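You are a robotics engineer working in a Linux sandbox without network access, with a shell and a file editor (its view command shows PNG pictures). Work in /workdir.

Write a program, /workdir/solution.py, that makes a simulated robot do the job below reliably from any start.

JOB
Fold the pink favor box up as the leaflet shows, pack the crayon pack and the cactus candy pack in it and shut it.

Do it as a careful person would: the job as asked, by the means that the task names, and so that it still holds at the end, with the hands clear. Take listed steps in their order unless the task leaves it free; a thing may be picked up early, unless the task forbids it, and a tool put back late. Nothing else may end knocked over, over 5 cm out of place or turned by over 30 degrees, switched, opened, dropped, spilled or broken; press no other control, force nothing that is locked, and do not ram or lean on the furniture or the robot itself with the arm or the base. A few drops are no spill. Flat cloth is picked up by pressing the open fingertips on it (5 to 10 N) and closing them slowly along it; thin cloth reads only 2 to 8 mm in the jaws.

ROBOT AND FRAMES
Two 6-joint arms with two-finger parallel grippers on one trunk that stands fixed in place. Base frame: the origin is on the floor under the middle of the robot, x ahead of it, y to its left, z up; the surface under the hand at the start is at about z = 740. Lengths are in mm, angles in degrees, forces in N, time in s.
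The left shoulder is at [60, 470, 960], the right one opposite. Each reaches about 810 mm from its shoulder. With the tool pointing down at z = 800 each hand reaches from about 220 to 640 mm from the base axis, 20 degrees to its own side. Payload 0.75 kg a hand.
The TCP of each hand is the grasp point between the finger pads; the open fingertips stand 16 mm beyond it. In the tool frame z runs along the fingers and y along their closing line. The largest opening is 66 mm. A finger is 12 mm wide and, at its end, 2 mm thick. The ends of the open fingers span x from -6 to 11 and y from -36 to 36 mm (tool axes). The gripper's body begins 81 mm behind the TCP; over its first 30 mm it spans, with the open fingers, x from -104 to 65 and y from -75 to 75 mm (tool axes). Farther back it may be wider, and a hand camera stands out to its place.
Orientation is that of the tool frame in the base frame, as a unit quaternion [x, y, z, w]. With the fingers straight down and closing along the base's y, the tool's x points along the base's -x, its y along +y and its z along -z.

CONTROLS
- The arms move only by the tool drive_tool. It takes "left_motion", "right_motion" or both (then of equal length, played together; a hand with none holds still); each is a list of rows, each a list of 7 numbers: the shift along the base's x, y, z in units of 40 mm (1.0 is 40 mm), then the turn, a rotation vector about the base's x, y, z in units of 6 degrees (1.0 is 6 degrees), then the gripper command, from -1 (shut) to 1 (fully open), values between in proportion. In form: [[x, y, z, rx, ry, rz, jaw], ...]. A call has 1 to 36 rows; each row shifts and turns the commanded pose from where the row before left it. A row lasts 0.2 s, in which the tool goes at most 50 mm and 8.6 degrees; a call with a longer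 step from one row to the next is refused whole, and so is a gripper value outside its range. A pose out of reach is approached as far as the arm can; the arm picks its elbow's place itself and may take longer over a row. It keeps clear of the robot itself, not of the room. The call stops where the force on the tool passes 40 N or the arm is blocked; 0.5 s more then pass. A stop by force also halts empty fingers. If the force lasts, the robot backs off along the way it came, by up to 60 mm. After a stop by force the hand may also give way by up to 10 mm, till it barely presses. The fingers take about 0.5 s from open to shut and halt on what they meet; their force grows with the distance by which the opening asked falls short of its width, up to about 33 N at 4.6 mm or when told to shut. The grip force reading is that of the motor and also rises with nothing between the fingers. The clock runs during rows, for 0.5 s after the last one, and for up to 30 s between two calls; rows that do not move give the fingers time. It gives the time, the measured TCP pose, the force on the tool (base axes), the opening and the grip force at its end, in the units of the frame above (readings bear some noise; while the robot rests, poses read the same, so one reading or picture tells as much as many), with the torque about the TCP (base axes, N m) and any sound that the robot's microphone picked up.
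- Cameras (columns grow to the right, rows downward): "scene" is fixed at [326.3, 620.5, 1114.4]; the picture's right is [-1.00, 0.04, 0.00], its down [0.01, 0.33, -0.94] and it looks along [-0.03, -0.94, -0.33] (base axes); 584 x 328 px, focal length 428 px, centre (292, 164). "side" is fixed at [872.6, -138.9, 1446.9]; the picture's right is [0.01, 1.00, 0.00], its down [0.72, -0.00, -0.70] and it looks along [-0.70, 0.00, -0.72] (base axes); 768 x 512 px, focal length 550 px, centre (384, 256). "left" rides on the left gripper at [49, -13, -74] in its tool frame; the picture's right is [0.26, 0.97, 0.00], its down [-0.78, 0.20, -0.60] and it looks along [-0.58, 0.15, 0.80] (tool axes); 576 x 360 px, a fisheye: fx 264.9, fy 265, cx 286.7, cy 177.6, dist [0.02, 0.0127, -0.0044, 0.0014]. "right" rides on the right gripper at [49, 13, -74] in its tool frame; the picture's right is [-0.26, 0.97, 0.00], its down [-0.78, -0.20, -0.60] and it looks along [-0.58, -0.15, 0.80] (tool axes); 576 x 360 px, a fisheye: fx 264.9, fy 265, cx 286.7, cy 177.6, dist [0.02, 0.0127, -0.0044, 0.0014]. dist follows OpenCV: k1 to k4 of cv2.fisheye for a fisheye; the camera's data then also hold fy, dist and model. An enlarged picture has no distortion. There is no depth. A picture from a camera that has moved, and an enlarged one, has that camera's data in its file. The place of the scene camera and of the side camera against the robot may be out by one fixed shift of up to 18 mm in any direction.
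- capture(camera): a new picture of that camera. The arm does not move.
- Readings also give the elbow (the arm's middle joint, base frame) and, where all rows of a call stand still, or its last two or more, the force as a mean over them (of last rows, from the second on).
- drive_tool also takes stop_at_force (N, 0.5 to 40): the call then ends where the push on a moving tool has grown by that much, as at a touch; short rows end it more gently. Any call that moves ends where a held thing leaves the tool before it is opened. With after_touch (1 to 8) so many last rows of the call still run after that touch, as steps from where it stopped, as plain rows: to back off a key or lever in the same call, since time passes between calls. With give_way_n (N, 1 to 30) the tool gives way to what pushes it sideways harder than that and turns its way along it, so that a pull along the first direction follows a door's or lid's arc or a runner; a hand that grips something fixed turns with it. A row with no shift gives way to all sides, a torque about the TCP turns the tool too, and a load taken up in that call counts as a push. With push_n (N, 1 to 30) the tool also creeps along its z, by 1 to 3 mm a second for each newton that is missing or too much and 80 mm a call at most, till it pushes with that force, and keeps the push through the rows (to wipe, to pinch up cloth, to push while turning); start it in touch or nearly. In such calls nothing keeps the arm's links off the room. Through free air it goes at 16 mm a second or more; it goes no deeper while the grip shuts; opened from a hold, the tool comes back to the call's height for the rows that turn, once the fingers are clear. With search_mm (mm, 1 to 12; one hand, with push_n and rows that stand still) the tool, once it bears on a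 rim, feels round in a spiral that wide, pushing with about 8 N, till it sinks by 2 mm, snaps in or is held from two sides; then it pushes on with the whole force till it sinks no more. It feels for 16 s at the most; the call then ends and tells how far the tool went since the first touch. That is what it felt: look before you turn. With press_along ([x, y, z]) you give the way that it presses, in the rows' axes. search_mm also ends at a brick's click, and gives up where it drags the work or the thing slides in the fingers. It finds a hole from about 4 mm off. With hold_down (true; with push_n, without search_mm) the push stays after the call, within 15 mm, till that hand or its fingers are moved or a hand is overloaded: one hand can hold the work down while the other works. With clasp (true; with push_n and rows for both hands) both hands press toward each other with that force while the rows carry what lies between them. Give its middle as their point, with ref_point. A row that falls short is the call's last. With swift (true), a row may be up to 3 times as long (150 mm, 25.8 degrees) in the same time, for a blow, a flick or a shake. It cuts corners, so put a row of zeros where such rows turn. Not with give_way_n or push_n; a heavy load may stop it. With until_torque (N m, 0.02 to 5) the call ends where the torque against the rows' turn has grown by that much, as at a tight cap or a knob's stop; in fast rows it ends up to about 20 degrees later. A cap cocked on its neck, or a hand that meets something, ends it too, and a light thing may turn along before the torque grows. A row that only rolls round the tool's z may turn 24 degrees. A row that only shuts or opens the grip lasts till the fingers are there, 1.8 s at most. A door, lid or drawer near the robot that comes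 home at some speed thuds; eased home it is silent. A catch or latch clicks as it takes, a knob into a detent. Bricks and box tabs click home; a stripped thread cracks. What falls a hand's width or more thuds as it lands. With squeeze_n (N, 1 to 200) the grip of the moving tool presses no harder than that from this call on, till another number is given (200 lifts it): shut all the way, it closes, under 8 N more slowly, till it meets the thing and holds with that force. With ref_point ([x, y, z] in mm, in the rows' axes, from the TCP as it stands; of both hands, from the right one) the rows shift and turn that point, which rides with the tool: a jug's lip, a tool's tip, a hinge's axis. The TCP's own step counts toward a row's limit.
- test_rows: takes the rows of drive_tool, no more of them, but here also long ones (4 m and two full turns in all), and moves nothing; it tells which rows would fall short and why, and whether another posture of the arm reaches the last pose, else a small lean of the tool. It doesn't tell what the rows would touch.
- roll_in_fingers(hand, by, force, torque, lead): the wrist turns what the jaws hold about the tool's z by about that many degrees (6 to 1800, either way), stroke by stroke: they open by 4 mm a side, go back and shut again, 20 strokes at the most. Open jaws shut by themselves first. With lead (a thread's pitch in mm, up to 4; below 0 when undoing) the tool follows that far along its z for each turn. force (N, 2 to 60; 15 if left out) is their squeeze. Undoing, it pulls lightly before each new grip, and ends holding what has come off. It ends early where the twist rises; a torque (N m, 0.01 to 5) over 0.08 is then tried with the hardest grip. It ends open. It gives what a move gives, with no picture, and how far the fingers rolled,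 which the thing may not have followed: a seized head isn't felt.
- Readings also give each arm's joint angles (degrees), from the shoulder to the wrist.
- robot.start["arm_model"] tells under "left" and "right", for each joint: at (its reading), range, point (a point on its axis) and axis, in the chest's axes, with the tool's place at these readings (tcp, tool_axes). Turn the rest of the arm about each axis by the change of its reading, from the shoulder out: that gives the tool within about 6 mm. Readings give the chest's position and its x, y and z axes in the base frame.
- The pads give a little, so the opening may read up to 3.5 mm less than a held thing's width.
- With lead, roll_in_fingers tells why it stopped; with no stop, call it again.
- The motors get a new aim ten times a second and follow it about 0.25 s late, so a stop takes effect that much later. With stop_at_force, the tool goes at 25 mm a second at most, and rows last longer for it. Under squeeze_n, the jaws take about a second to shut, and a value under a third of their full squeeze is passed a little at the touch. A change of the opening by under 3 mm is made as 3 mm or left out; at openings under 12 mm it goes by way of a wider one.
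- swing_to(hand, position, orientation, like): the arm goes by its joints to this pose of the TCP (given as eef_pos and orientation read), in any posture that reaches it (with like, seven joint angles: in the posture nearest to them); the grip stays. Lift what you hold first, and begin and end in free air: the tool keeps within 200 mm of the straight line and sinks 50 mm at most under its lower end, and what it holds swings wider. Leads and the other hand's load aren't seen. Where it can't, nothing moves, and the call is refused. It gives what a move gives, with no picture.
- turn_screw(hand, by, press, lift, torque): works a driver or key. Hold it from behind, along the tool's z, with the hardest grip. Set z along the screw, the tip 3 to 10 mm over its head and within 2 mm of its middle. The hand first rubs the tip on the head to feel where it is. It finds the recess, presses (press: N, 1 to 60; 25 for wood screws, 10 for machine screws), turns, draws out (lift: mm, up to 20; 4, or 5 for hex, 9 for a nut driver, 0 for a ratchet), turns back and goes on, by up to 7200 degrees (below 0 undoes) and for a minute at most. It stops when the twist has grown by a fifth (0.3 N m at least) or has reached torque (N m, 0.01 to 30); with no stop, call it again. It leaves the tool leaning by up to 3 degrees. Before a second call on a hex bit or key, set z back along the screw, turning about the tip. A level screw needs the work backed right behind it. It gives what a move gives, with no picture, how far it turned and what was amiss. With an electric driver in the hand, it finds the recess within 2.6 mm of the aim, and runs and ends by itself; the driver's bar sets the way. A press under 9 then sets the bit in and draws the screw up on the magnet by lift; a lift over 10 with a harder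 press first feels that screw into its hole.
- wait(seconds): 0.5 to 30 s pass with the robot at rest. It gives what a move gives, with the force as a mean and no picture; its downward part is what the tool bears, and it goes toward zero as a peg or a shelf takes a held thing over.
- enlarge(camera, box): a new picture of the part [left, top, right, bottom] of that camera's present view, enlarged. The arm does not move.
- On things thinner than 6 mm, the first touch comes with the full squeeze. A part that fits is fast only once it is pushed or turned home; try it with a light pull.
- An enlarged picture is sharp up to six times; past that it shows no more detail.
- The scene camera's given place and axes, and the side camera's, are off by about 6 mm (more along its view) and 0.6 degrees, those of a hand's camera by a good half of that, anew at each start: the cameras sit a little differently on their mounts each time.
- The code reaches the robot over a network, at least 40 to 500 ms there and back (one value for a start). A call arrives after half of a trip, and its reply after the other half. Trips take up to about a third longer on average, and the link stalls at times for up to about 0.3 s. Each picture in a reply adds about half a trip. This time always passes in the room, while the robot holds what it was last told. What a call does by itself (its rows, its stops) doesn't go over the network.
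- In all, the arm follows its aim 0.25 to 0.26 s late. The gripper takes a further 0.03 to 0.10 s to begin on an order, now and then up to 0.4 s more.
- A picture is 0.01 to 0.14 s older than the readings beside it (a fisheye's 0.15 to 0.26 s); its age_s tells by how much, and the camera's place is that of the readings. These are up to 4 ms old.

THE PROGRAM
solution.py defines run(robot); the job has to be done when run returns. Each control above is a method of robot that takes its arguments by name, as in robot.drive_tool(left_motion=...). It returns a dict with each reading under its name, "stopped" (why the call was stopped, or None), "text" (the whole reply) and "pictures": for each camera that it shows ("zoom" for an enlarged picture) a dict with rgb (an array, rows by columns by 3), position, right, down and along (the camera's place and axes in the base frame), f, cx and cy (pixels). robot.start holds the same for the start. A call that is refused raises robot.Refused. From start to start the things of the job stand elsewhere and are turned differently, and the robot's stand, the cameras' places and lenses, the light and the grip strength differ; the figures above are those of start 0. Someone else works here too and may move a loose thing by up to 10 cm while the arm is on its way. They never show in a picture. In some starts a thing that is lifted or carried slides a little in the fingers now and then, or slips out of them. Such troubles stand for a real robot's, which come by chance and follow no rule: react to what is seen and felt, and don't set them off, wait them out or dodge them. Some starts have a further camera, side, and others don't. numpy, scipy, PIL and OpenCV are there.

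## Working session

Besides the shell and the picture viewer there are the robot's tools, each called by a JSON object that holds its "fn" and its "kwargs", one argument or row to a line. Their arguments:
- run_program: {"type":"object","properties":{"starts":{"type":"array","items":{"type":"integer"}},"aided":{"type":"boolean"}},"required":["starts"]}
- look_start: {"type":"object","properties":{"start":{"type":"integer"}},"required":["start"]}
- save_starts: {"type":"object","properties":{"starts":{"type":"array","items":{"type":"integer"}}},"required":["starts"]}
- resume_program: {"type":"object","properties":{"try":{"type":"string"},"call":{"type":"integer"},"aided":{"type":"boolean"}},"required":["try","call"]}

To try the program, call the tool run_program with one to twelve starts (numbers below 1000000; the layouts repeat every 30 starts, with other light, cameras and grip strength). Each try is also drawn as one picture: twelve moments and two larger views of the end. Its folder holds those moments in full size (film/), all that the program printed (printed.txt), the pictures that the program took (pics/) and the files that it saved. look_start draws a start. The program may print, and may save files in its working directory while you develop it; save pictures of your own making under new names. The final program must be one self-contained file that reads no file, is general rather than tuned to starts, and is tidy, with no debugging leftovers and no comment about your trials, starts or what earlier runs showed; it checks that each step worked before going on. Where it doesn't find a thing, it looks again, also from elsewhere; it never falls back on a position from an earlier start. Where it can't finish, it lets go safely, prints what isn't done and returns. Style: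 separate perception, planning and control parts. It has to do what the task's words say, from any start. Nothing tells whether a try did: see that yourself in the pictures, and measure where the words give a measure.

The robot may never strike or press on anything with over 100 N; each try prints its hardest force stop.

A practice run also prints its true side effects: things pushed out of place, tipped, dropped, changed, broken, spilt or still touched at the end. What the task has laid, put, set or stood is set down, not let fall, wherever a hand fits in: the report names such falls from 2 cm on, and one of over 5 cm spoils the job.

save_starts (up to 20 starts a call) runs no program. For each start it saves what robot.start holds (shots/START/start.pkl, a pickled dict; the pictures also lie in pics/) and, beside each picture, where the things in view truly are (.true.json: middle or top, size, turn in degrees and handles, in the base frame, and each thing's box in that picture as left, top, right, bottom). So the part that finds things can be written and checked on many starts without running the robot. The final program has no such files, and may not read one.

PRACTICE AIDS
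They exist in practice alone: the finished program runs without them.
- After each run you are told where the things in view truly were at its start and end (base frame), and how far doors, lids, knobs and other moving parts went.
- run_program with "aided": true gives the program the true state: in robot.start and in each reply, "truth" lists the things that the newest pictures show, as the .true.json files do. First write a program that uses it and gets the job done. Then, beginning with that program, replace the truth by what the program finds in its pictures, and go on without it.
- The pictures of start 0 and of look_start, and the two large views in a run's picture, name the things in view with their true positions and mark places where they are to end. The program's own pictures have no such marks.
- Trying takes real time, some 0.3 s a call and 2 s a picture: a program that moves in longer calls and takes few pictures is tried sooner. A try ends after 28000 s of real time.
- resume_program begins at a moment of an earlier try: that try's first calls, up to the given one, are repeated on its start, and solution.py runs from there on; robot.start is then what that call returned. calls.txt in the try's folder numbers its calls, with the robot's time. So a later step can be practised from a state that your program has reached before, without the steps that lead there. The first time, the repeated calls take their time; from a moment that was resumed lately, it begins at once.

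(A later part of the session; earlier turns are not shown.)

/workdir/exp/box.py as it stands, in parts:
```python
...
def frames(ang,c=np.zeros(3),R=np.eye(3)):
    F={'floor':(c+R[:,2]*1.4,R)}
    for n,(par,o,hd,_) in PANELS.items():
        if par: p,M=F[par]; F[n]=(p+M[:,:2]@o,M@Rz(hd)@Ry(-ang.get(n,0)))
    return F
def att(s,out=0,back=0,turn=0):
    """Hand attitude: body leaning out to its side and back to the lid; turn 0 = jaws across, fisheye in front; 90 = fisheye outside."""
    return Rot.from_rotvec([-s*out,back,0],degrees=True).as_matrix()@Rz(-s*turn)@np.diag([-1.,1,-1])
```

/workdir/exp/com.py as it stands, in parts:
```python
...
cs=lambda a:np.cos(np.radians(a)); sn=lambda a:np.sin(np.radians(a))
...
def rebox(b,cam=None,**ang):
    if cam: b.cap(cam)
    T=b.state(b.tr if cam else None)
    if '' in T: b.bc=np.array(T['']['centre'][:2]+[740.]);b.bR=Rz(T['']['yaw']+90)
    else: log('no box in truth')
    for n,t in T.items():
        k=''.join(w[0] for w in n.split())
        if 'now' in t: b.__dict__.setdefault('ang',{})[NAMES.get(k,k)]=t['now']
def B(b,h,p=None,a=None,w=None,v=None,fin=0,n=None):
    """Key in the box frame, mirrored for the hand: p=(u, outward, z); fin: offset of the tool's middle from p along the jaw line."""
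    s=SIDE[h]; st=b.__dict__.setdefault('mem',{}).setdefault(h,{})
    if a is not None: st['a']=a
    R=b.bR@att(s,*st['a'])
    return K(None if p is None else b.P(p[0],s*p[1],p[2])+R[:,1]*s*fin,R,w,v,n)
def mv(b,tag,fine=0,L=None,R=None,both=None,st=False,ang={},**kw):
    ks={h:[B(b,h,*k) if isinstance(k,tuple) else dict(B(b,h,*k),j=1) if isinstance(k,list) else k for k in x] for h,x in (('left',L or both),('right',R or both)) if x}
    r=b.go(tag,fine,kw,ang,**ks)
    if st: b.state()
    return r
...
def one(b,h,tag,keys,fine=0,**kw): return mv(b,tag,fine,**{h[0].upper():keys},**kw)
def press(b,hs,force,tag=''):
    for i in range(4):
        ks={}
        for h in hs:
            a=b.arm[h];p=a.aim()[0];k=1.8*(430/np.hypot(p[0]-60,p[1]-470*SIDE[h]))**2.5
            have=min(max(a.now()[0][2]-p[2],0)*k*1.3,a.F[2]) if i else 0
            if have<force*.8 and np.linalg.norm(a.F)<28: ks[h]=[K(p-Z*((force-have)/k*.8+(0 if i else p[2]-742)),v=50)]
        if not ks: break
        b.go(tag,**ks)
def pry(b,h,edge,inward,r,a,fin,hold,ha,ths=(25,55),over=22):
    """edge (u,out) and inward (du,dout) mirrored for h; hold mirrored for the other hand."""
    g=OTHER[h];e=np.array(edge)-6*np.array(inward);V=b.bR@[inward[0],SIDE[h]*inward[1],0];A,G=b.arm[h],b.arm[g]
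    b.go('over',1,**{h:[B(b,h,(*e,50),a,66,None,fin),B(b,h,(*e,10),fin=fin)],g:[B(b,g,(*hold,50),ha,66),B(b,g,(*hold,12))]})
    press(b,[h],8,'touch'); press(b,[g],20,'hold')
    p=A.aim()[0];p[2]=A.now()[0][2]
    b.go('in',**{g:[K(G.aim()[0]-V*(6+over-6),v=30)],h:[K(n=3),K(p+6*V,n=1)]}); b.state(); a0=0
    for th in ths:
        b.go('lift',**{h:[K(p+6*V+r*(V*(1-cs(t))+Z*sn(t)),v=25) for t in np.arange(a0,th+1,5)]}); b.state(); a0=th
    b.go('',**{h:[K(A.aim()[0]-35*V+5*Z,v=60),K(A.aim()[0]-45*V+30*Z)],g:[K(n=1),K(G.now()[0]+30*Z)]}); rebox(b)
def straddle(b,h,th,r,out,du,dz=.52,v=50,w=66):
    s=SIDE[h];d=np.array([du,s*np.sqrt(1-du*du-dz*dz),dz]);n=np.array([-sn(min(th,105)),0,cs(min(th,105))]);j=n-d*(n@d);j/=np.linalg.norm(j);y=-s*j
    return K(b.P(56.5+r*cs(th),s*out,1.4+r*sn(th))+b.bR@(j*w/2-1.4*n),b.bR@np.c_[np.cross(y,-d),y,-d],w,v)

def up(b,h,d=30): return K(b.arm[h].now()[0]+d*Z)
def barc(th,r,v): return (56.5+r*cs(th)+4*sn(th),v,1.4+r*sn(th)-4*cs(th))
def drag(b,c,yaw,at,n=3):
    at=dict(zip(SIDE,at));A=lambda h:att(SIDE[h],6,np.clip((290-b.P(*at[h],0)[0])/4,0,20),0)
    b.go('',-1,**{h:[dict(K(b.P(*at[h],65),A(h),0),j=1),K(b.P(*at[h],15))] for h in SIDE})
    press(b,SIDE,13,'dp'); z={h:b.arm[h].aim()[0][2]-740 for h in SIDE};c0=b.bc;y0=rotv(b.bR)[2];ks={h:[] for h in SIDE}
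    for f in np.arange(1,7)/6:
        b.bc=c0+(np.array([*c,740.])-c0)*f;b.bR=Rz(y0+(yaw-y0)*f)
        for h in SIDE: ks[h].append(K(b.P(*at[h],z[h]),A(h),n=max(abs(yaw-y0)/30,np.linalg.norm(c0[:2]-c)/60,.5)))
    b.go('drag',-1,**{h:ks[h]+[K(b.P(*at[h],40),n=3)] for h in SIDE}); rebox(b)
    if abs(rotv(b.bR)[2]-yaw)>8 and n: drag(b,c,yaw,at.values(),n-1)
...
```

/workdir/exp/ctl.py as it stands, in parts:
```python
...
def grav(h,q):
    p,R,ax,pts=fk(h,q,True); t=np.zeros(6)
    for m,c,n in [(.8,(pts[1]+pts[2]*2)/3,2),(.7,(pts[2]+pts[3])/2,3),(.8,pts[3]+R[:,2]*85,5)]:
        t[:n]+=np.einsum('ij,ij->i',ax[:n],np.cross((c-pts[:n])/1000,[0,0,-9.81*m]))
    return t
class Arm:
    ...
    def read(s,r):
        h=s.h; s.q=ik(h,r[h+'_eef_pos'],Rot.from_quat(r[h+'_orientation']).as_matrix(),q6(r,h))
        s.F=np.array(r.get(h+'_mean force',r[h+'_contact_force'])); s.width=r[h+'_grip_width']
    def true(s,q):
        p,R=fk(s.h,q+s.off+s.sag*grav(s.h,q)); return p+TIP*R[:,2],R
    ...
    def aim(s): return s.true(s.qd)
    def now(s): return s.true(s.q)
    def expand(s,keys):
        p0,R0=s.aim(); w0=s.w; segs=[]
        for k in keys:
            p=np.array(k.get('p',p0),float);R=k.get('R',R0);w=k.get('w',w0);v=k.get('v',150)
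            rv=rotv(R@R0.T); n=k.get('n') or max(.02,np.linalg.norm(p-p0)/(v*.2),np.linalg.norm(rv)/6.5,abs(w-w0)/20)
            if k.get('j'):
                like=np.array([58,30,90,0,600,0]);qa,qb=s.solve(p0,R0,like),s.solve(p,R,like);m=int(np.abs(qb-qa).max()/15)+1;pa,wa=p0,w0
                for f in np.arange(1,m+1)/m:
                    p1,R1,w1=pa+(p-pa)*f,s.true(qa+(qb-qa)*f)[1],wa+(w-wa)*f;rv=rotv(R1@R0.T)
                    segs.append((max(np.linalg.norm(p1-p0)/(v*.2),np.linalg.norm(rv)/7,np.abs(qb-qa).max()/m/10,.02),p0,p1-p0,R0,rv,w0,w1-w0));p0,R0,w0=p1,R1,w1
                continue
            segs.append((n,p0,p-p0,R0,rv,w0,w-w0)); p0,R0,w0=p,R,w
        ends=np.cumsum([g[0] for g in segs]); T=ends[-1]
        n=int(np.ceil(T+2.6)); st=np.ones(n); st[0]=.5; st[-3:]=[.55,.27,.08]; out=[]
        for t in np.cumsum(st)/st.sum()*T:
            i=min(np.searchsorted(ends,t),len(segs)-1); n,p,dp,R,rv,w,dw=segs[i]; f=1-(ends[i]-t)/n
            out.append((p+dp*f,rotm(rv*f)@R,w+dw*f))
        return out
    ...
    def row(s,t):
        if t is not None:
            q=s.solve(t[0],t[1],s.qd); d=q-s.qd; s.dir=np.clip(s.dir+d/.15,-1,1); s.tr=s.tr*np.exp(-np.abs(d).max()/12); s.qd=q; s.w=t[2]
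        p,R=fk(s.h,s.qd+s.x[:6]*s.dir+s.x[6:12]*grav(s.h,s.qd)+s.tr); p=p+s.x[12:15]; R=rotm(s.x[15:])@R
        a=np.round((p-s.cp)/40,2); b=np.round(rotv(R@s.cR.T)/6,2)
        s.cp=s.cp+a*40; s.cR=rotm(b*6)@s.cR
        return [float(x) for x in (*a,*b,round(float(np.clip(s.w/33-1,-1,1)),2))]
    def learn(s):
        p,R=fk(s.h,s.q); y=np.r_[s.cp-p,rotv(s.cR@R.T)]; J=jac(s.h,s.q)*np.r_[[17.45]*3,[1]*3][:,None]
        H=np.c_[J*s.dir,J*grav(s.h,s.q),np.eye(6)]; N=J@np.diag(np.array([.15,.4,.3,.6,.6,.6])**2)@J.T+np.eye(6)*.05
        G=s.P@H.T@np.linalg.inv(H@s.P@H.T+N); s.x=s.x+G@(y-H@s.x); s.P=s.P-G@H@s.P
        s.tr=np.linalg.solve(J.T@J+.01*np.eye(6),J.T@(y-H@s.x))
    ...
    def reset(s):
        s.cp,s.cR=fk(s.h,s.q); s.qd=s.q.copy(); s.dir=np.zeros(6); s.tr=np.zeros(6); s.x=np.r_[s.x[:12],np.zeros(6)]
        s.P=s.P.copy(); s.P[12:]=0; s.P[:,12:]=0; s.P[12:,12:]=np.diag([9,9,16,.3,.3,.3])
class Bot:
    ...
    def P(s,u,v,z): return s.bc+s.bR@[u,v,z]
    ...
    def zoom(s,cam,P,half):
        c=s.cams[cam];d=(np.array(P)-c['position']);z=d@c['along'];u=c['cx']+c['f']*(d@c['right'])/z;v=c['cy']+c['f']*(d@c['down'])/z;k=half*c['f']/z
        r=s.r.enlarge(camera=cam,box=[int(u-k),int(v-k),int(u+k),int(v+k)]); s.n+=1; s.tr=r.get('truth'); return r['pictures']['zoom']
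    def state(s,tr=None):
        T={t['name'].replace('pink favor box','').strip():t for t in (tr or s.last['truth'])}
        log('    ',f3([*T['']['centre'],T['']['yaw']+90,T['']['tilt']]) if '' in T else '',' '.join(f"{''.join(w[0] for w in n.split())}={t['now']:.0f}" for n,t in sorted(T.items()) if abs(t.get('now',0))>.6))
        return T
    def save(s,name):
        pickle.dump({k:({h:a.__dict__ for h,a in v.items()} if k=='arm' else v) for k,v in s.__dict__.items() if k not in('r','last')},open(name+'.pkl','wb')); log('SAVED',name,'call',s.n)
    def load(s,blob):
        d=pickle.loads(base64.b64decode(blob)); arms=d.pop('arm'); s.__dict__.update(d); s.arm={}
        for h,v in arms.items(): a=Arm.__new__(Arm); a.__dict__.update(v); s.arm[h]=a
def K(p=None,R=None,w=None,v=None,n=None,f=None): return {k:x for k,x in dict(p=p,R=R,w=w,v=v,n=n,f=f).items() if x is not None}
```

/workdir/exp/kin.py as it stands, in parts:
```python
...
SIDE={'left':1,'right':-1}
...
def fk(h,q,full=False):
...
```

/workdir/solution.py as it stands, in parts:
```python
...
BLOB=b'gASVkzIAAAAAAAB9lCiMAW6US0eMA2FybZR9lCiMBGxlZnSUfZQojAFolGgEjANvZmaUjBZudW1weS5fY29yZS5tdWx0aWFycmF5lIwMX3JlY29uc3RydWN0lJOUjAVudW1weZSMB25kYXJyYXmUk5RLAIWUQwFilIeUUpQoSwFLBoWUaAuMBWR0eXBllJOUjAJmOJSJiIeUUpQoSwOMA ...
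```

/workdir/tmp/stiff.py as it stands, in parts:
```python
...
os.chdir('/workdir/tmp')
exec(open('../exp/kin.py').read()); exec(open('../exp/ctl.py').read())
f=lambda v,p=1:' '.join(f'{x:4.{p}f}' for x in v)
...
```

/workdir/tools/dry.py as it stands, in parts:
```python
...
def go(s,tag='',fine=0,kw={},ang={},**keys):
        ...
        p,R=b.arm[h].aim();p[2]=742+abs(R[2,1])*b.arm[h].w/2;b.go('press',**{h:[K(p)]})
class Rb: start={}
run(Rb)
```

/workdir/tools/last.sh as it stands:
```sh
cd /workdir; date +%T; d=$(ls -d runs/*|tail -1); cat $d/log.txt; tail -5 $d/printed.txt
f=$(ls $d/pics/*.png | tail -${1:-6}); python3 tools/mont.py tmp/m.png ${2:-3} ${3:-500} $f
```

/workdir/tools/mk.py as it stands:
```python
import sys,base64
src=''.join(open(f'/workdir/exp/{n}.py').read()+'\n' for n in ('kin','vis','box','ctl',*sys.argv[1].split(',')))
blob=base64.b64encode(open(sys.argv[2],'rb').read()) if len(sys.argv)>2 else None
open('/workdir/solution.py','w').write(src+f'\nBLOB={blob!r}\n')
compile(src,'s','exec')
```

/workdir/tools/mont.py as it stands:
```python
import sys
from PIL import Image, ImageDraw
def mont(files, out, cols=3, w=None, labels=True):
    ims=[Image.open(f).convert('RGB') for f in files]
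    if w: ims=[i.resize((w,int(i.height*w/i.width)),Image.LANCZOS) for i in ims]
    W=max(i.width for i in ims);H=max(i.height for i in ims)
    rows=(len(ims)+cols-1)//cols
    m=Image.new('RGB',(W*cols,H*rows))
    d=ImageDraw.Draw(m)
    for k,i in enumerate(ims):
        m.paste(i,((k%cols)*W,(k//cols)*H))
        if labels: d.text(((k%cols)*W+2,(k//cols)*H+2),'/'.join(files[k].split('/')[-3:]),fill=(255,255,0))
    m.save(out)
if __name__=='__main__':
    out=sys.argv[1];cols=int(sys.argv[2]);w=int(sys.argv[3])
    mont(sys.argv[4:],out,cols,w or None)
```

```bash
cd /workdir
python3 - <<'E'
import json,glob
f=sorted(glob.glob('/workdir/shots/19/pics/*side*.true.json')+glob.glob('/workdir/shots/19/*side*.true.json'))[0]
T=json.load(open(f))
T=T if isinstance(T,list) else T.get('things',T)
for t in T:
    if any(k in t['name'] for k in ('left inner','left wall top','tuck','leaflet','stand')): print(t)
E
sed -n 1,30p runs/018_start19/log.txt; cat runs/028_start19/printed.txt | tail -5
```

```text
{'name': 'pink favor box left inner wall', 'centre': [408.0, 104.0, 741.0], 'handles': [[414.0, 122.0, 741.0]], 'moves': 'turns', 'axis': [0.94, -0.35, 0.0], 'pivot': [398.0, 79.0, 741.0], 'now': 0.0, 'shut_open': [90.0, 0.0], 'box': [437, 273, 482, 329]}
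{'name': 'pink favor box left wall top', 'centre': [397.0, 76.0, 741.0], 'moves': 'turns', 'axis': [0.94, -0.35, 0.0], 'pivot': [396.0, 72.0, 741.0], 'now': 0.0, 'shut_open': [90.0, 0.0], 'box': [433, 272, 452, 322]}
#50 ready (2.7) (4.5) l -20,20,11 e -0,-0,-1 F -3,2,3 w 40.0
#50 ready (2.7) (4.5) r 171,-113,31 e -1,0,-1 F 2,2,2 w 65.5
#51 hold l -16,16,2 e 4,-4,14 F -6,11,19 w 40.0
     310,-17,741,1,0 liw=13 lwt=2 rlw=15
#53 under r 170,-75,28 e -2,-3,-4 F -9,-6,5 w 65.8
     311,-17,741,1,0 liw=13 lwt=2 rlw=22
#54 under r 170,-48,33 e -0,-4,-5 F -9,-9,5 w 65.8
     312,-17,742,2,0 bw=6 liw=13 lwt=2 l=2 rlw=30
#55 arc20 r 142,-49,54 e -1,-3,-9 F -4,-2,-8 w 66.1
     313,-17,742,2,0 bw=15 liw=13 lwt=2 l=7 rlw=23
#56 arc45 r 102,-59,83 e 2,-4,-6 F -1,-2,-8 w 66.1
     313,-17,742,2,0 bw=40 liw=13 lwt=2 l=8 rlw=17
#58 arc70 r 61,-62,88 e 7,-2,1 F 14,4,-6 w 66.1
     312,-18,741,2,0 bw=65 lwt=2 l=5 rlw=17
#59 arc85 r 41,-60,69 e 8,-1,4 F 5,-2,4 w 66.1
     312,-18,741,2,0 bw=78 lwt=2 l=3 riw=19 rlw=17
#60 arc100 r 30,-64,54 e 10,0,3 F 7,0,4 w 66.1
     312,-18,741,1,0 bw=88 lwt=2 l=-3 riw=19 rlw=17
SAVED up call 61
#62 rel r 79,-58,60 e -1,-1,-2 F -11,-7,4 w 65.5
     314,-17,741,3,0 bw=49 lwt=2 rlw=29
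#63 out r 86,-146,70 e 1,1,0 F 10,4,-6 w 65.5
     314,-17,741,3,0 bw=40 liw=13 lwt=2 riw=19 rlw=16
#64 drag l 4,15,1 e -5,-9,13 F -10,8,15 w 40.3
     332,-19,741,3,0 bw=38 liw=13 lwt=2 riw=19 rlw=16
#67 hold l 3,136,4 e 3,-4,12 F -8,11,23 w 65.2
     336,-21,742,3,0 bw=38 liw=11 riw=19 rlw=16
SAVED half call 68
     336,-20,742,3,0 bw=38 liw=11 riw=19 rlw=16
```

```bash
cd /workdir && cat >> exp/com.py <<'E'
def FK(b,h,p,a,w,toward,v=50,n=None):
    """Key that puts one finger's inner tip at p (mirrored); toward: direction of the other finger."""
    s=SIDE[h];R=b.bR@att(s,*a);t=b.bR@[toward[0],s*toward[1],toward[2]]
    b.__dict__.setdefault('mem',{}).setdefault(h,{})['a']=a
    return K(b.P(p[0],s*p[1],p[2])+R[:,1]*np.sign(R[:,1]@t)*w/2,R,w,v,n)
def on(name,a,c,gap=0,**ang):
    p,M=frames(ang)[name]; return p+M@[a,c,-1.4-gap]
def hold(b,h,u,v,a=(35,0,90),w=44,f=22,z=75,via=[]):
    one(b,h,'hold',via+[((u,v+z*.3,z),a,w),((u,v,10),)],-1); press(b,[h],f,'hold')
E
cat > exp/e15.py <<'E'
def run(robot):
    b=Bot(robot); b.load(BLOB); rebox(b,back=88,rlw=16,liw=13,riw=19)
    S=lambda *a,**k:straddle(b,'right',*a,**k)
    b.go('rel',right=[S(70,65,62,.35,.4),S(38,80,64,.35,.42)],ang=dict(back=40))
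    mv(b,'out',L=[up(b,'left',50),((-20,120,60),)],R=[S(38,80,160,.35,.42),((0,170,80),(25,0,40))]); rebox(b)
    drag(b,(352,0),0,((0,115),(0,-115)))
    b.save('far')
    A,G=b.arm['left'],b.arm['right'];U=(1,0,0);a=(0,-10,-90);V=b.bR[:,0];v0=23
    b.go('over',1,left=[dict(FK(b,'left',(-100,60,60),a,66,U,150),j=1),FK(b,'left',(-117,v0,40),a,66,U,150),FK(b,'left',(-117,v0,10),a,66,U,100)],right=[B(b,'right',(25,70,60),(35,0,90),44),B(b,'right',(25,35,10))])
    rebox(b)
    press(b,['left'],8,'touch'); press(b,['right'],22,'hold')
    p=A.aim()[0];p[2]=A.now()[0][2]
    b.go('in',right=[K(G.aim()[0]-V*22,v=30)],left=[K(n=3),K(p+6*V,n=1)]); b.state()
    for ths in ((0,5,10,15,20,25),(30,40,50)):
        b.go('lift',left=[K(p+6*V+54*(V*(1-cs(t))+Z*sn(t)),v=25) for t in ths],ang=dict(front=ths[-1])); rebox(b)
    for ths in (((65,47,60),(85,43,50)),((105,42,40),(125,42,35)),((145,42,30),(160,42,30)),((175,42,30),)):
        b.go('hook',left=[FK(b,'left',on('front',r,-v0,front=t),(0,-10-max(t-85,0)/6,-90),w,U) for t,r,w in ths],ang=dict(front=min(146,ths[-1][0]-5))); b.state()
    b.zoom('side',b.P(0,0,40),200)
    b.go('back',left=[FK(b,'left',on('front',44,-v0,front=t),(0,-10,-90),45,U,70) for t in (150,120,95,70)]+[FK(b,'left',(-75,v0,80),a,45,U,100)],ang=dict(front=82)); rebox(b)
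    b.save('front')
E
python3 tools/mk.py com,e15 runs/018_start19/up.pkl && python3 tools/dry.py -v
```

```text
rel r:27,47,88,75,67,-78 r.rail/rlw=1 r.wrist/rlw=3 r.fing/lid=-1 l.rail/lid=7 l.rail/llw=7
out l:50,19,120,39,25,-74 r:37,10,129,41,29,-39 
 l:54,32,102,7,40,47 r:51,28,110,8,34,44 
press l:54,33,102,7,38,46 
press r:51,30,110,8,32,44 
drag l:48,30,98,7,46,41 r:49,30,99,7,43,43 
over l:69,39,88,-11,49,163 r:44,39,99,59,25,-97 l.rail/plate=-5
press l:69,40,88,-11,48,163 l.rail/plate=-6
press r:44,41,98,61,25,-98 l.rail/plate=-6
in r:46,39,103,65,22,-101 l:68,40,87,-11,48,162 l.rail/plate=-6
lift l:68,38,87,-10,51,161 l.rail|r.d405=-0 l.rail/plate=0
lift l:66,37,85,-9,54,158 l.rail|r.d405=-1
hook l:64,38,81,-9,55,156 l.rail|r.d405=1 l.eye|r.d405=6
hook l:64,39,82,-17,51,161 l.eye|r.d405=-1 l.rail|r.d405=0 r.fing/front=-1 r.fing/rfe=-1
hook l:65,42,84,-26,47,169 l.rail|r.d405=-1 l.eye|r.d405=-0 r.fing/front=-1 r.fing/rfe=-1
hook l:66,43,84,-31,45,173 l.rail|r.d405=-1 l.J6=5 r.fing/front=-1 l.fing/front=-1
back l:65,34,82,-9,59,157 l.eye|r.d405=-5 l.rail|r.d405=-1 l.fing|r.d405=2 r.fing/front=-1 r.fing/rfe=-1
```

```bash
cd /workdir && sed -i 's/drag(b,(352,0)/drag(b,(372,0)/; s/v0=23/v0=26/; s/(35,0,90),44),B(b,.right.,(25,35,10))/(37,0,90),44),B(b,"right",(25,44,10))/; s/(0,-10-max(t-85,0)\/6,-90)/(10,-10,-90)/; s/(0,-10,-90),45,U,70/(10,-10,-90),45,U,70/' exp/e15.py && python3 tools/mk.py com,e15 runs/018_start19/up.pkl && python3 tools/dry.py
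```

```text
rel r:27,47,88,75,67,-78 r.rail/rlw=1 r.wrist/rlw=3 r.fing/lid=-1 l.rail/lid=7 l.rail/llw=7
hook l:59,34,90,-4,41,149 r.rail/rfe=8
hook l:57,37,87,-3,41,146 l.eye|r.d405=0 r.fing/front=-1 r.fing/rfe=-1 l.fing/front=0 r.rail/rfe=8
hook l:56,40,85,-2,40,145 l.eye|r.d405=-0 r.fing/rfe=-1 r.fing/front=-1
hook l:56,42,84,-2,39,145 r.fing/front=-1 l.fing/front=-1
back l:63,35,80,-9,59,154 l.eye|r.d405=-0 l.fing/front=-1 r.fing/rfe=-1 r.fing/front=-1 r.rail/rfe=8
```

```bash
cd /workdir && sed -i 's/(10,-10,-90),w,U/(min(25,(t-50)*.6),-10,-90),w,U/; s/(10,-10,-90),45/(25,-10,-90),45/; s/(-75,v0,80),a,45/(-75,v0+30,80),(25,-10,-90),45/' exp/e15.py && python3 tools/mk.py com,e15 runs/018_start19/up.pkl && python3 tools/dry.py
```

```text
rel r:27,47,88,75,67,-78 r.rail/rlw=1 r.wrist/rlw=3 r.fing/lid=-1 l.rail/lid=7 l.rail/llw=7
hook l:57,31,100,8,26,137 l.fing/front=-1 r.rail/rfe=8
hook l:53,33,100,19,21,125 r.fing/front=-1 r.fing/rfe=-1 l.fing/front=-0 r.rail/rfe=8
hook l:52,36,98,22,20,121 r.fing/rfe=-1 r.fing/front=-1 l.fing/front=1
hook l:52,38,97,23,19,119 r.fing/front=-1 l.fing/front=-1
back l:55,21,111,17,22,129 r.fing/rfe=-1 r.fing/front=-1 l.fing/front=-1 r.rail/rfe=8
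```

{"fn": "resume_program", "kwargs": {
  "try": "018_start19",
  "call": 61,
  "aided": true
}}

```text
start 19: the program ran to its end; ended at 160 s after 19 calls; force stops 0; side effects: favor box is still touched; picture: runs/029_start19/film.png
truly, at the start (base frame, mm): pink favor box middle [346.0, -62.0, 741.0], turned -110.0 degrees; crayon pack middle [344.0, 274.0, 749.0], turned 87.0 degrees; pink favor box inside top [349.0, -63.0, 743.0], turned -110.0 degrees; cactus candy pack middle [588.0, -273.0, 750.0], turned 172.0 degrees; pink favor box left inner wall middle [408.0, 104.0, 741.0], turned to 0.0 degrees (shut 90.0, open 0.0); pink favor box left wall top middle [397.0, 76.0, 741.0], turned to 0.0 degrees (shut 90.0, open 0.0); pink favor box left outer wall middle [386.0, 47.0, 741.0], turned to -0.0 degrees (shut 90.0, open 0.0); pink favor box left front ear middle [307.0, 70.0, 741.0], turned to -0.0 degrees (shut 90.0, open 0.0); pink favor box left back ear middle [462.0, 12.0, 741.0], turned to 0.0 degrees (shut 90.0, open 0.0); pink favor box right outer wall middle [305.0, -170.0, 741.0], turned to -0.0 degrees (shut 90.0, open 0.0); pink favor box right wall top middle [294.0, -199.0, 741.0], turned to 0.0 degrees (shut 90.0, open 0.0); pink favor box right back ear middle [385.0, -194.0, 741.0], turned to 0.0 degrees (shut 90.0, open 0.0); pink favor box right inner wall middle [284.0, -228.0, 741.0], turned to 0.0 degrees (shut 90.0, open 0.0); pink favor box right front ear middle [230.0, -136.0, 741.0], turned to -0.0 degrees (shut 90.0, open 0.0); pink favor box back wall middle [425.0, -91.0, 741.0], turned to -0.0 degrees (shut 90.0, open 0.0); pink favor box front wall middle [267.0, -32.0, 741.0], turned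 to 0.0 degrees (shut 90.0, open 0.0)
truly, at the end (base frame, mm): pink favor box middle [360.0, 4.0, 741.0], turned -92.0 degrees; crayon pack middle [344.0, 274.0, 749.0], turned 87.0 degrees; pink favor box inside top [364.0, 4.0, 743.0], turned -92.0 degrees; cactus candy pack middle [588.0, -273.0, 750.0], turned 172.0 degrees; pink favor box right outer wall middle [355.0, -112.0, 742.0], turned to 0.0 degrees (shut 90.0, open 0.0); pink favor box right back ear middle [433.0, -109.0, 757.0], turned to 0.2 degrees (shut 90.0, open 0.0); pink favor box back wall middle [439.0, 1.0, 758.0], turned to 36.3 degrees (shut 90.0, open 0.0); pink favor box right wall top middle [354.0, -143.0, 742.0], turned to 0.1 degrees (shut 90.0, open 0.0); pink favor box left front ear middle [282.0, 117.0, 742.0], turned to 0.0 degrees (shut 90.0, open 0.0); pink favor box right front ear middle [273.0, -102.0, 742.0], turned to 0.0 degrees (shut 90.0, open 0.0); pink favor box right inner wall middle [353.0, -172.0, 750.0], turned to 18.7 degrees (shut 90.0, open 0.0); pink favor box front wall middle [277.0, 8.0, 742.0], turned to 1.2 degrees (shut 90.0, open 0.0); pink favor box left outer wall middle [365.0, 120.0, 742.0], turned to 0.0 degrees (shut 90.0, open 0.0); pink favor box right lid wing middle [499.0, -98.0, 812.0], turned to 16.6 degrees (shut 90.0, open 0.0); pink favor box left wall top middle [367.0, 151.0, 742.0], turned to 2.2 degrees (shut 90.0, open 0.0); pink favor box lid middle [505.0, -2.0, 806.0], turned to -0.4 degrees (shut 90.0, open 0.0)
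truly, parts that move: pink favor box left inner wall turns from 90 (shut) to 0 (open) degrees: 0 at the start, 0 to 13.4 on the way, 13.4 at the end; pink favor box left wall top turns from 90 (shut) to 0 (open) degrees: 0 at the start, 0 to 2.2 on the way, 2.2 at the end; pink favor box left outer wall turns from 90 (shut) to 0 (open) degrees: -0 at the start, -0 to 0.1 on the way, 0 at the end; pink favor box left front ear turns from 90 (shut) to 0 (open) degrees: -0 at the start, -0 to -0 on the way, 0 at the end; pink favor box left back ear turns from 90 (shut) to 0 (open) degrees: 0 at the start, 0 to 0 on the way, 0 at the end; pink favor box right outer wall turns from 90 (shut) to 0 (open) degrees: -0 at the start, -0 to 0.1 on the way, 0 at the end; pink favor box right wall top turns from 90 (shut) to 0 (open) degrees: 0 at the start, -0.4 to 0.1 on the way, 0.1 at the end; pink favor box right back ear turns from 90 (shut) to 0 (open) degrees: 0 at the start, 0 to 0.2 on the way, 0.2 at the end
```

```bash
sh /workdir/tools/last.sh 1 1 700
```

```text
14:16:11
     312,-18,741,1,0 bw=88 lwt=2 l=-3 riw=19 rlw=17
#62 rel r 97,-60,73 e -2,0,-1 F -11,-4,4 w 65.5
#63 out l -19,119,61 e 1,-1,1 F 5,-7,-4 w 40.0
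#63 out r 2,-168,83 e 2,2,3 F 7,3,-4 w 65.5
     311,-17,741,1,0 liw=13 lwt=2 riw=19 rlw=17
#65 dp l -3,115,-2 e -3,-0,2 F -6,9,14 w 0.0
#65 dp r -2,-115,-0 e -2,-0,3 F -4,-5,13 w 0.0
#66 dp l -3,115,-2 e -3,-0,6 F -9,13,21 w 0.0
#66 dp r -2,-115,-0 e -2,-0,5 F -9,-12,18 w 0.0
#67 drag l -2,117,35 e -2,2,-5 F -1,0,-6 w 0.0
#67 drag r -1,-117,38 e -1,-2,-2 F -2,-0,-7 w 0.0
     363,-2,742,-1,0 bw=37 liw=13 lwt=2 riw=19 rlw=17
SAVED far call 67
#69 over (2.9) l -82,21,16 e 2,-5,1 F 3,-8,-3 w 65.8
#69 over (2.9) r 26,-43,10 e 1,1,-0 F 2,1,-4 w 43.8
     363,-2,742,-1,0 bw=37 lwt=2 riw=19 rlw=17
#70 touch l -83,24,2 e 2,-2,5 F -4,8,13 w 66.1
#71 hold r 31,-36,6 e 6,8,21 F -11,-12,25 w 44.1
#72 in r 21,-38,7 e 18,6,22 F 12,5,3 w 43.2
#72 in l -82,23,4 e -4,-3,2 F -7,10,-1 w 66.1
     362,4,741,-2,0 bw=36 fw=2 lwt=2 riw=19 rlw=17
#73 lift l -72,24,22 e 1,-2,-2 F 1,-2,-6 w 65.8
     362,4,741,-2,0 bw=36 fw=1 lwt=2 riw=19 rlw=17
#74 lift l -58,19,39 e 1,-0,-4 F -1,1,-6 w 65.8
     361,4,741,-2,0 bw=36 fw=1 lwt=2 riw=19 rlw=17
#75 hook l -36,28,46 e 1,1,-2 F 6,-10,-4 w 49.0
     361,4,741,-2,0 bw=36 fw=1 lwt=2 riw=19 rlw=17
#76 hook l -18,28,38 e -1,1,-1 F -6,6,4 w 35.1
     361,4,741,-2,0 bw=36 fw=1 lwt=2 riw=19 rlw=17
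#77 hook l -3,29,19 e -1,2,-1 F -6,6,4 w 29.6
     361,4,741,-2,0 bw=36 fw=1 lwt=2 riw=19 rlw=17
#78 hook l -0,28,8 e -0,1,-1 F -5,6,4 w 29.6
     360,4,741,-2,0 bw=36 fw=1 lwt=2 riw=19 rlw=17
#80 back l -52,57,83 e 0,0,-1 F 6,-8,-6 w 45.2
     360,4,741,-2,0 bw=36 fw=1 lwt=2 riw=19 rlw=17
SAVED front call 80
```

```bash
cd /workdir && python3 - <<'E'
s=open('exp/com.py').read()
s=s.replace("dz=.52,v=50,w=66):","dz=.52,v=50,w=66,u0=56.5):").replace("return K(b.P(56.5+r*cs(th),s*out","return K(b.P(u0+r*cs(th),s*out")
open('exp/com.py','w').write(s)
E
cat > exp/e16.py <<'E'
def run(robot):
    b=Bot(robot); b.load(BLOB); rebox(b,rlw=16,liw=13,riw=19)
    S=lambda *a,**k:straddle(b,'right',*a,**k)
    mv(b,'ready',2,L=[((-40,40,60),(10,0,135),66),((-72,-30,40),(0,0,180)),((-72,-30,12),)],R=[((172,140,40),(56,0,0),66,None,-33),((172,132,5),None,None,60,-33)]);press(b,['left'],22,'hold');rebox(b)
    mv(b,'under',R=[((172,90,5),None,None,40,-33),((170,62,10),None,None,40,-33)],st=1)
    for ths in (((10,.1),(25,.2)),((40,.3),(55,.35))):
        b.go('crease',right=[S(t,222,60,du,u0=-56.5,v=90) for t,du in ths]); b.state()
    b.zoom('scene',b.P(0,0,100),220)
    b.go('lower',right=[S(t,222,60,du,u0=-56.5,v=110) for t,du in ((40,.3),(25,.2),(10,.15))]); b.state()
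    mv(b,'rehold',-1,L=[up(b,'left',45),((-20,20,55),(20,0,110),40),((-20,20,15),(25,0,90))]); rebox(b,front=22); press(b,['left'],20,'hold')
    for ths in (((45,95,58,.35),),((70,75,55,.4),(85,55,50,.4),(103,47,50,.4))):
        b.go('arc',right=[S(*k,v=70) for k in ths],ang=dict(back=ths[-1][0]-8)); b.state()
    b.go('rel',right=[S(70,55,62,.35,.4,v=80),S(38,65,64,.35,.42,v=80)],ang=dict(back=40))
    mv(b,'out',L=[up(b,'left',50),((-20,120,60),)],R=[S(38,70,160,.35,.42,v=100),((0,170,80),(25,0,40))]); rebox(b)
    drag(b,(378,0),0,((0,115),(0,-115)))
    b.save('far')
    U=(1,0,0);a=(0,-10,-90);v0=26
    b.go('over',1,left=[dict(FK(b,'left',(-100,60,60),a,66,U,150),j=1),FK(b,'left',(-117,v0,40),a,66,U,150),FK(b,'left',(-114,v0,8),a,66,U,100)],right=[B(b,'right',(25,70,60),(37,0,90),44),B(b,'right',(25,44,10))])
    rebox(b); press(b,['right'],22,'hold')
    edge=lambda t:on('front',54.2,-v0,front=t)+[3.9+6,0,-12]
    for ths in ((22,30),(40,50)):
        b.go('lift',left=[FK(b,'left',edge(t),a,66,U,30) for t in ths],ang=dict(front=ths[-1])); rebox(b)
    for ths in (((70,43,60),(88,43,50)),((105,42,40),(125,42,35)),((145,42,30),(160,42,30)),((175,42,30),)):
        b.go('hook',left=[FK(b,'left',on('front',r,-v0,front=t),(min(25,(t-50)*.6),-10,-90),w,U) for t,r,w in ths],ang=dict(front=min(146,ths[-1][0]-5))); b.state()
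    b.zoom('side',b.P(0,0,40),200)
    b.go('back',left=[FK(b,'left',on('front',44,-v0,front=t),(25,-10,-90),45,U,70) for t in (150,120,95,70)]+[FK(b,'left',(-75,v0+30,80),(25,-10,-90),45,U,100)],ang=dict(front=82)); rebox(b)
    b.save('front')
E
python3 tools/mk.py com,e16 runs/015_start19/edges.pkl && python3 tools/dry.py
```

```text
ready l:71,50,65,2,63,-113 r:21,45,96,82,48,-43 l.d405/plate=-7
press l:71,51,65,2,62,-113 l.d405/plate=-17
under r:29,48,87,83,43,-35 l.d405/plate=-17 r.fing/rlw=-1
crease r:29,38,89,73,57,-57 l.d405/plate=-17
crease r:32,23,99,67,65,-75 l.d405/plate=-17
lower r:28,47,84,76,54,-45 l.d405/plate=-17
rehold l:58,35,100,32,25,-61 l.d405/plate=-3
arc r:29,43,87,69,64,-77 r.fing/rlw=-1
arc r:33,40,104,76,58,-138 l.rail/llw=-1 l.rail/lid=-1 r.rail/rlw=-1 r.wrist/rlw=1 r.d405/tuck=5
rel r:28,46,92,78,65,-81 l.rail/lid=-0 l.rail/llw=0 r.rail/rlw=3 r.wrist/rlw=6
lift l:63,41,83,-10,51,156 l.fing/front=-1
lift l:62,40,81,-9,54,154 l.fing/front=0
hook l:55,31,100,13,24,133 l.fing/front=-1
hook l:53,33,99,20,22,124 l.fing/front=-0
hook l:51,37,96,22,21,120 r.fing/front=-1 r.fing/rfe=-1 l.fing/front=1
hook l:51,38,96,23,20,119 r.fing/front=-1 r.fing/rfe=-1 l.fing/front=-1
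back l:54,21,110,17,22,127 l.fing/front=-1 r.fing/front=-1 r.fing/rfe=-1
```

```bash
cd /workdir && sed -i 's/(-72,-30,/(-69,-30,/g; s/(-20,20,55)/(-32,10,55)/; s/(-20,20,15)/(-32,10,15)/' exp/e16.py && python3 tools/mk.py com,e16 runs/015_start19/edges.pkl && python3 tools/dry.py | cut -c1-150 | head -9
```

```text
ready l:70,50,65,2,63,-113 r:21,45,96,82,48,-43 l.d405/plate=-7
press l:70,51,65,2,62,-113 l.d405/plate=-17
under r:29,48,87,83,43,-35 l.d405/plate=-17 r.fing/rlw=-1
crease r:29,38,89,73,57,-57 l.d405/plate=-17
crease r:32,23,99,67,65,-75 l.d405/plate=-17
lower r:28,47,84,76,54,-45 l.d405/plate=-17
rehold l:60,35,100,31,25,-58 l.d405/plate=-3
arc r:29,43,87,69,64,-77 r.fing/rlw=-1
arc r:33,40,104,76,58,-138 r.rail/rlw=-1 r.wrist/rlw=1 l.rail/lid=2 l.rail/llw=4 r.d405/tuck=5
```

{"fn": "resume_program", "kwargs": {
  "try": "015_start19",
  "call": 47,
  "aided": true
}}

```text
start 19: the program ran to its end; ended at 163 s after 30 calls; force stops 0; side effects: favor box is still touched; picture: runs/030_start19/film.png
truly, at the start (base frame, mm): pink favor box middle [346.0, -62.0, 741.0], turned -110.0 degrees; crayon pack middle [344.0, 274.0, 749.0], turned 87.0 degrees; pink favor box inside top [349.0, -63.0, 743.0], turned -110.0 degrees; cactus candy pack middle [588.0, -273.0, 750.0], turned 172.0 degrees; pink favor box left inner wall middle [408.0, 104.0, 741.0], turned to 0.0 degrees (shut 90.0, open 0.0); pink favor box left wall top middle [397.0, 76.0, 741.0], turned to 0.0 degrees (shut 90.0, open 0.0); pink favor box left outer wall middle [386.0, 47.0, 741.0], turned to -0.0 degrees (shut 90.0, open 0.0); pink favor box left front ear middle [307.0, 70.0, 741.0], turned to -0.0 degrees (shut 90.0, open 0.0); pink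 favor box left back ear middle [462.0, 12.0, 741.0], turned to 0.0 degrees (shut 90.0, open 0.0); pink favor box right outer wall middle [305.0, -170.0, 741.0], turned to -0.0 degrees (shut 90.0, open 0.0); pink favor box right wall top middle [294.0, -199.0, 741.0], turned to 0.0 degrees (shut 90.0, open 0.0); pink favor box right back ear middle [385.0, -194.0, 741.0], turned to 0.0 degrees (shut 90.0, open 0.0); pink favor box right inner wall middle [284.0, -228.0, 741.0], turned to 0.0 degrees (shut 90.0, open 0.0); pink favor box right front ear middle [230.0, -136.0, 741.0], turned to -0.0 degrees (shut 90.0, open 0.0); pink favor box back wall middle [425.0, -91.0, 741.0], turned to -0.0 degrees (shut 90.0, open 0.0); pink favor box front wall middle [267.0, -32.0, 741.0], turned to 0.0 degrees (shut 90.0, open 0.0)
truly, at the end (base frame, mm): pink favor box middle [379.0, 6.0, 741.0], turned -92.0 degrees; crayon pack middle [344.0, 274.0, 749.0], turned 87.0 degrees; pink favor box inside top [383.0, 5.0, 743.0], turned -92.0 degrees; cactus candy pack middle [588.0, -273.0, 750.0], turned 172.0 degrees; pink favor box right outer wall middle [374.0, -110.0, 742.0], turned to 0.0 degrees (shut 90.0, open 0.0); pink favor box right back ear middle [450.0, -107.0, 758.0], turned to 0.2 degrees (shut 90.0, open 0.0); pink favor box back wall middle [456.0, 2.0, 759.0], turned to 40.1 degrees (shut 90.0, open 0.0); pink favor box right wall top middle [373.0, -141.0, 742.0], turned to 0.2 degrees (shut 90.0, open 0.0); pink favor box left front ear middle [302.0, 119.0, 749.0], turned to 0.1 degrees (shut 90.0, open 0.0); pink favor box front wall middle [296.0, 9.0, 749.0], turned to 17.1 degrees (shut 90.0, open 0.0); pink favor box right front ear middle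 [293.0, -101.0, 749.0], turned to 0.0 degrees (shut 90.0, open 0.0); pink favor box right inner wall middle [371.0, -170.0, 750.0], turned to 18.7 degrees (shut 90.0, open 0.0); pink favor box left outer wall middle [383.0, 121.0, 742.0], turned to 0.1 degrees (shut 90.0, open 0.0); pink favor box right lid wing middle [513.0, -96.0, 817.0], turned to 16.0 degrees (shut 90.0, open 0.0); pink favor box lid middle [520.0, 0.0, 812.0], turned to -0.6 degrees (shut 90.0, open 0.0); pink favor box left wall top middle [385.0, 152.0, 742.0], turned to 2.2 degrees (shut 90.0, open 0.0)
truly, parts that move: pink favor box left inner wall turns from 90 (shut) to 0 (open) degrees: 0 at the start, 0 to 13.4 on the way, 13.4 at the end; pink favor box left wall top turns from 90 (shut) to 0 (open) degrees: 0 at the start, 0 to 2.2 on the way, 2.2 at the end; pink favor box left outer wall turns from 90 (shut) to 0 (open) degrees: -0 at the start, -0 to 2.8 on the way, 0.1 at the end; pink favor box left front ear turns from 90 (shut) to 0 (open) degrees: -0 at the start, -0 to 0.1 on the way, 0.1 at the end; pink favor box left back ear turns from 90 (shut) to 0 (open) degrees: 0 at the start, 0 to 0 on the way, 0 at the end; pink favor box right outer wall turns from 90 (shut) to 0 (open) degrees: -0 at the start, -0 to 3.1 on the way, 0 at the end; pink favor box right wall top turns from 90 (shut) to 0 (open) degrees: 0 at the start, -0.4 to 0.2 on the way, 0.2 at the end; pink favor box right back ear turns from 90 (shut) to 0 (open) degrees: 0 at the start, 0 to 0.2 on the way, 0.2 at the end
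```

```bash
sh /workdir/tools/last.sh 2 2 600
```

```text
14:52:37
     308,-13,742,0,0 liw=13 lwt=2 riw=19 rlw=15
#50 ready (5.8) (5.3) l -70,-25,-1 e -1,5,-13 F 5,-15,-4 w 65.8
#50 ready (5.8) (5.3) r 172,-113,31 e -0,1,-2 F -1,0,-5 w 65.8
#51 hold l -68,-32,-4 e 1,-1,12 F -7,18,22 w 66.1
     311,-19,742,0,0 riw=19 rlw=15
#52 under r 171,-46,36 e 1,-2,-2 F -7,-7,4 w 66.1
     311,-19,745,1,4 bw=2 fw=4 low=1 rlw=27 row=1
#53 crease r 129,-49,115 e 2,-0,-4 F 10,5,-6 w 66.1
     308,-19,761,1,20 bw=8 fw=20 low=3 l=4 riw=19 rlw=17 row=3
#54 crease r 49,-59,200 e 4,1,-1 F 10,6,-5 w 66.1
     292,-19,785,0,49 bw=8 fw=49 low=3 l=4 riw=19 rlw=17 row=3
#56 lower r 150,-44,64 e -3,1,-2 F -11,-5,4 w 65.8
     310,-20,754,0,13 fw=13 low=3 l=1 rlw=17 row=3
#57 rehold l -33,10,14 e -1,0,-1 F 0,-2,4 w 38.9
     310,-19,755,0,12 fw=16 low=1 lwt=2 l=1 rlw=17 row=1
#58 hold l -27,5,2 e 4,-5,15 F -6,12,18 w 38.6
#59 arc r 105,-57,85 e 6,-3,-4 F 14,4,-8 w 66.1
     316,-25,742,2,1 bw=40 fw=16 low=1 lwt=2 l=7 rlw=17
#60 arc r 27,-64,54 e 9,0,5 F 6,1,4 w 66.1
     315,-25,742,1,0 bw=97 fw=16 low=1 l=-4 riw=19 rlw=16
#61 rel r 85,-61,64 e -2,0,-1 F -11,-4,4 w 65.8
#62 out l -21,120,60 e -1,0,-0 F 6,-7,-5 w 38.9
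#62 out r 2,-167,83 e 2,3,3 F 7,4,-5 w 65.8
     314,-25,741,0,0 fw=16 liw=13 lwt=2 riw=19 rlw=16
#64 dp l -4,117,-2 e -4,2,3 F -6,10,14 w 0.0
#64 dp r -3,-116,-0 e -3,-1,3 F -9,-11,16 w 0.0
#65 dp l -4,116,-2 e -4,1,6 F -8,11,22 w 0.0
#65 dp r -3,-116,-0 e -3,-1,5 F -8,-11,20 w 0.0
#66 drag l -0,117,37 e -0,2,-3 F -1,-0,-7 w 0.0
#66 drag r -1,-116,37 e -1,-1,-3 F -2,-2,-8 w 0.0
     369,-5,742,-1,0 bw=40 liw=13 lwt=2 riw=19 rlw=16
SAVED far call 66
#68 over (3.3) l -79,21,14 e 2,-5,0 F 4,-9,-3 w 66.1
#68 over (3.3) r 25,-44,8 e -0,-0,-2 F -7,-7,4 w 43.5
     369,-5,741,-1,0 bw=40 fw=16 lwt=2 riw=19 rlw=16
#69 hold r 31,-36,7 e 6,8,22 F -10,-13,24 w 43.8
#70 lift l -60,23,21 e 1,-3,0 F -0,0,-5 w 66.1
     378,5,741,-2,0 bw=40 fw=17 lwt=2 riw=19 rlw=16
#71 lift l -49,25,33 e 1,-1,-3 F 1,-3,-5 w 66.1
     378,5,741,-2,0 bw=40 fw=17 lwt=2 riw=19 rlw=16
#72 hook l -34,28,47 e 1,1,-2 F 6,-10,-5 w 51.9
     378,5,741,-2,0 bw=40 fw=17 lwt=2 riw=19 rlw=16
#73 hook l -16,29,39 e 0,2,-0 F -7,7,2 w 34.8
     379,5,741,-2,0 bw=40 fw=17 lwt=2 riw=19 rlw=16
#74 hook l -2,29,19 e 0,2,-1 F -7,6,4 w 30.7
     379,5,741,-2,0 bw=40 fw=17 lwt=2 riw=19 rlw=16
#75 hook l 1,29,9 e 1,2,-0 F -7,7,4 w 30.7
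     379,5,741,-2,0 bw=40 fw=17 lwt=2 riw=19 rlw=16
#77 back l -52,58,81 e 1,1,-2 F 6,-9,-6 w 45.2
     379,6,741,-2,0 bw=40 fw=17 lwt=2 riw=19 rlw=16
SAVED front call 77
```

```bash
cd /workdir && python3 - <<'E'
s=open('exp/ctl.py').read()
s=s.replace("p0,R0=s.aim(); w0=s.w; segs=[]","p0,R0=s.aim(); w0=np.r_[s.w,s.f]; segs=[]")
s=s.replace("w=k.get('w',w0);","w=np.r_[k.get('w',w0[0]),k.get('f',w0[1:])];")
s=s.replace("abs(w-w0)/20)","abs(w-w0)[0]/20,np.linalg.norm((w-w0)[1:])/14)")
s=s.replace("s.qd=q; s.w=t[2]","s.qd=q; s.w=t[2][0]; s.f=t[2][1:]")
s=s.replace("+s.x[6:12]*grav(s.h,s.qd)+s.tr);","+s.x[6:12]*grav(s.h,s.qd)+s.tr+s.flex());")
s=s.replace("    def learn(s):","""    def flex(s):
        p,R,ax,pts=fk(s.h,s.qd,True); return np.degrees(np.cross(ax,p+TIP*R[:,2]-pts)@s.f/1000/s.stiff)
    def learn(s):""")
s=s.replace("s.qd=s.q.copy(); s.dir=np.zeros(6); s.tr","s.qd=s.q.copy(); s.f=np.zeros(3); s.dir=np.zeros(6); s.tr")
open('exp/ctl.py','w').write(s)
s=open('exp/com.py').read()
a=s.index("def press(");c=s.index("def pry(")
s=s[:a]+'''def press(b,hs,force,tag='',z=741.5):
    ks={}
    for h in hs:
        a=b.arm[h];p,R=a.aim();p[2]=z+abs(R[2,1])*a.w/2+abs(R[2,0])*5;ks[h]=[K(p,v=50),K(f=-force*Z)]
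    b.go(tag,**ks);ks={}
    for h in hs:
        a=b.arm[h];p=a.aim()[0];e=a.now()[0][2]-p[2]
        if abs(e)>3: ks[h]=[K(p+e*Z,v=50)]
    if ks: b.go(tag,**ks)
'''+s[c:]
s=s.replace("def up(b,h,d=30): return K(b.arm[h].now()[0]+d*Z)","def up(b,h,d=30): return K(b.arm[h].aim()[0]+d*Z)\nOFF=K(f=np.zeros(3))")
s=s.replace("ks[h]+[K(b.P(*at[h],40),n=3)]","ks[h]+[OFF,K(b.P(*at[h],40),n=2)]")
open('exp/com.py','w').write(s)
s=open('tools/dry.py').read()
a=s.index("def press(");c=s.index("class Rb")
open('tools/dry.py','w').write(s[:a]+s[c:])
E
cat tmp/stiff.py
cat > exp/e17.py <<'E'
def run(robot):
    b=Bot(robot); b.load(BLOB); rebox(b,back=40,front=16,rlw=16,liw=13,riw=19)
    U=(1,0,0);a=(0,-10,-90);v0=26
    b.go('over',-1,left=[dict(FK(b,'left',(-100,60,60),a,66,U,150),j=1),FK(b,'left',(-117,v0,40),a,66,U,150)],right=[B(b,'right',(25,70,60),(37,0,90),44),B(b,'right',(25,44,12))])
    press(b,['right'],22,'hold'); rebox(b)
    b.go('down',1,left=[FK(b,'left',(-115,v0,6),a,66,U,100)])
    edge=lambda t:on('front',54.2,-v0,front=t)+[3.9+10,0,-12]
    for ths in ((19,),(25,30),(40,50)):
        b.go('lift',left=[FK(b,'left',edge(t),a,66,U,30) for t in ths],ang=dict(front=ths[-1])); rebox(b)
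    for ths in (((73,43,60),(88,43,50)),((105,42,40),(125,42,35)),((145,42,30),(160,42,30)),((175,42,30),)):
        b.go('hook',left=[FK(b,'left',on('front',r,-v0,front=t),(min(25,(t-50)*.6),-10,-90),w,U) for t,r,w in ths],ang=dict(front=min(146,ths[-1][0]-5))); b.state()
    b.zoom('side',b.P(0,0,40),200)
    b.go('back',left=[FK(b,'left',on('front',44,-v0,front=t),(25,-10,-90),45,U,70) for t in (150,120,95,70)]+[FK(b,'left',(-75,v0+30,80),(25,-10,-90),45,U,100)],ang=dict(front=82)); rebox(b)
    b.save('front')
E
python3 tools/mk.py com,e17 runs/030_start19/far.pkl && python3 tools/dry.py | cut -c1-150
```

```text
import sys,glob,pickle,os
os.chdir('/workdir/tmp')
exec(open('../exp/kin.py').read()); exec(open('../exp/ctl.py').read())
f=lambda v,p=1:' '.join(f'{x:4.{p}f}' for x in v)
D=pickle.load(open('../runs/014_start19/data.pkl','rb'))
d=[x for x in D if x[0]=='right']
for i in (0,2,3,5,6,13,14,21,24,25,26,27,29,30,31,32):
    h,act,t,q,qs,F,T=d[i];a,b=fk(h,q),fk(h,qs)
    print(t[:6].ljust(6),f(b[0]-a[0]),'|',f(rotv(b[1]@a[1].T)),'|',f(qs-q),'|',f(q,0),'|',f(F,0))
lift l:64,42,83,-10,50,157 l.fing/front=-1
lift l:64,41,82,-10,51,156 l.fing/front=-1
lift l:63,40,80,-9,54,154 l.fing/front=0
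hook l:56,31,100,13,24,133 l.fing/front=-1
hook l:54,33,99,20,22,124 l.fing/front=-0
hook l:52,37,97,22,21,120 r.fing/rfe=-1 r.fing/front=-1 l.fing/front=1
hook l:52,38,96,23,20,119 r.fing/front=-1 l.fing/front=-1 r.fing/rfe=-1
back l:55,21,110,17,22,127 l.fing/front=-1 r.fing/rfe=-1 r.fing/front=-1
```

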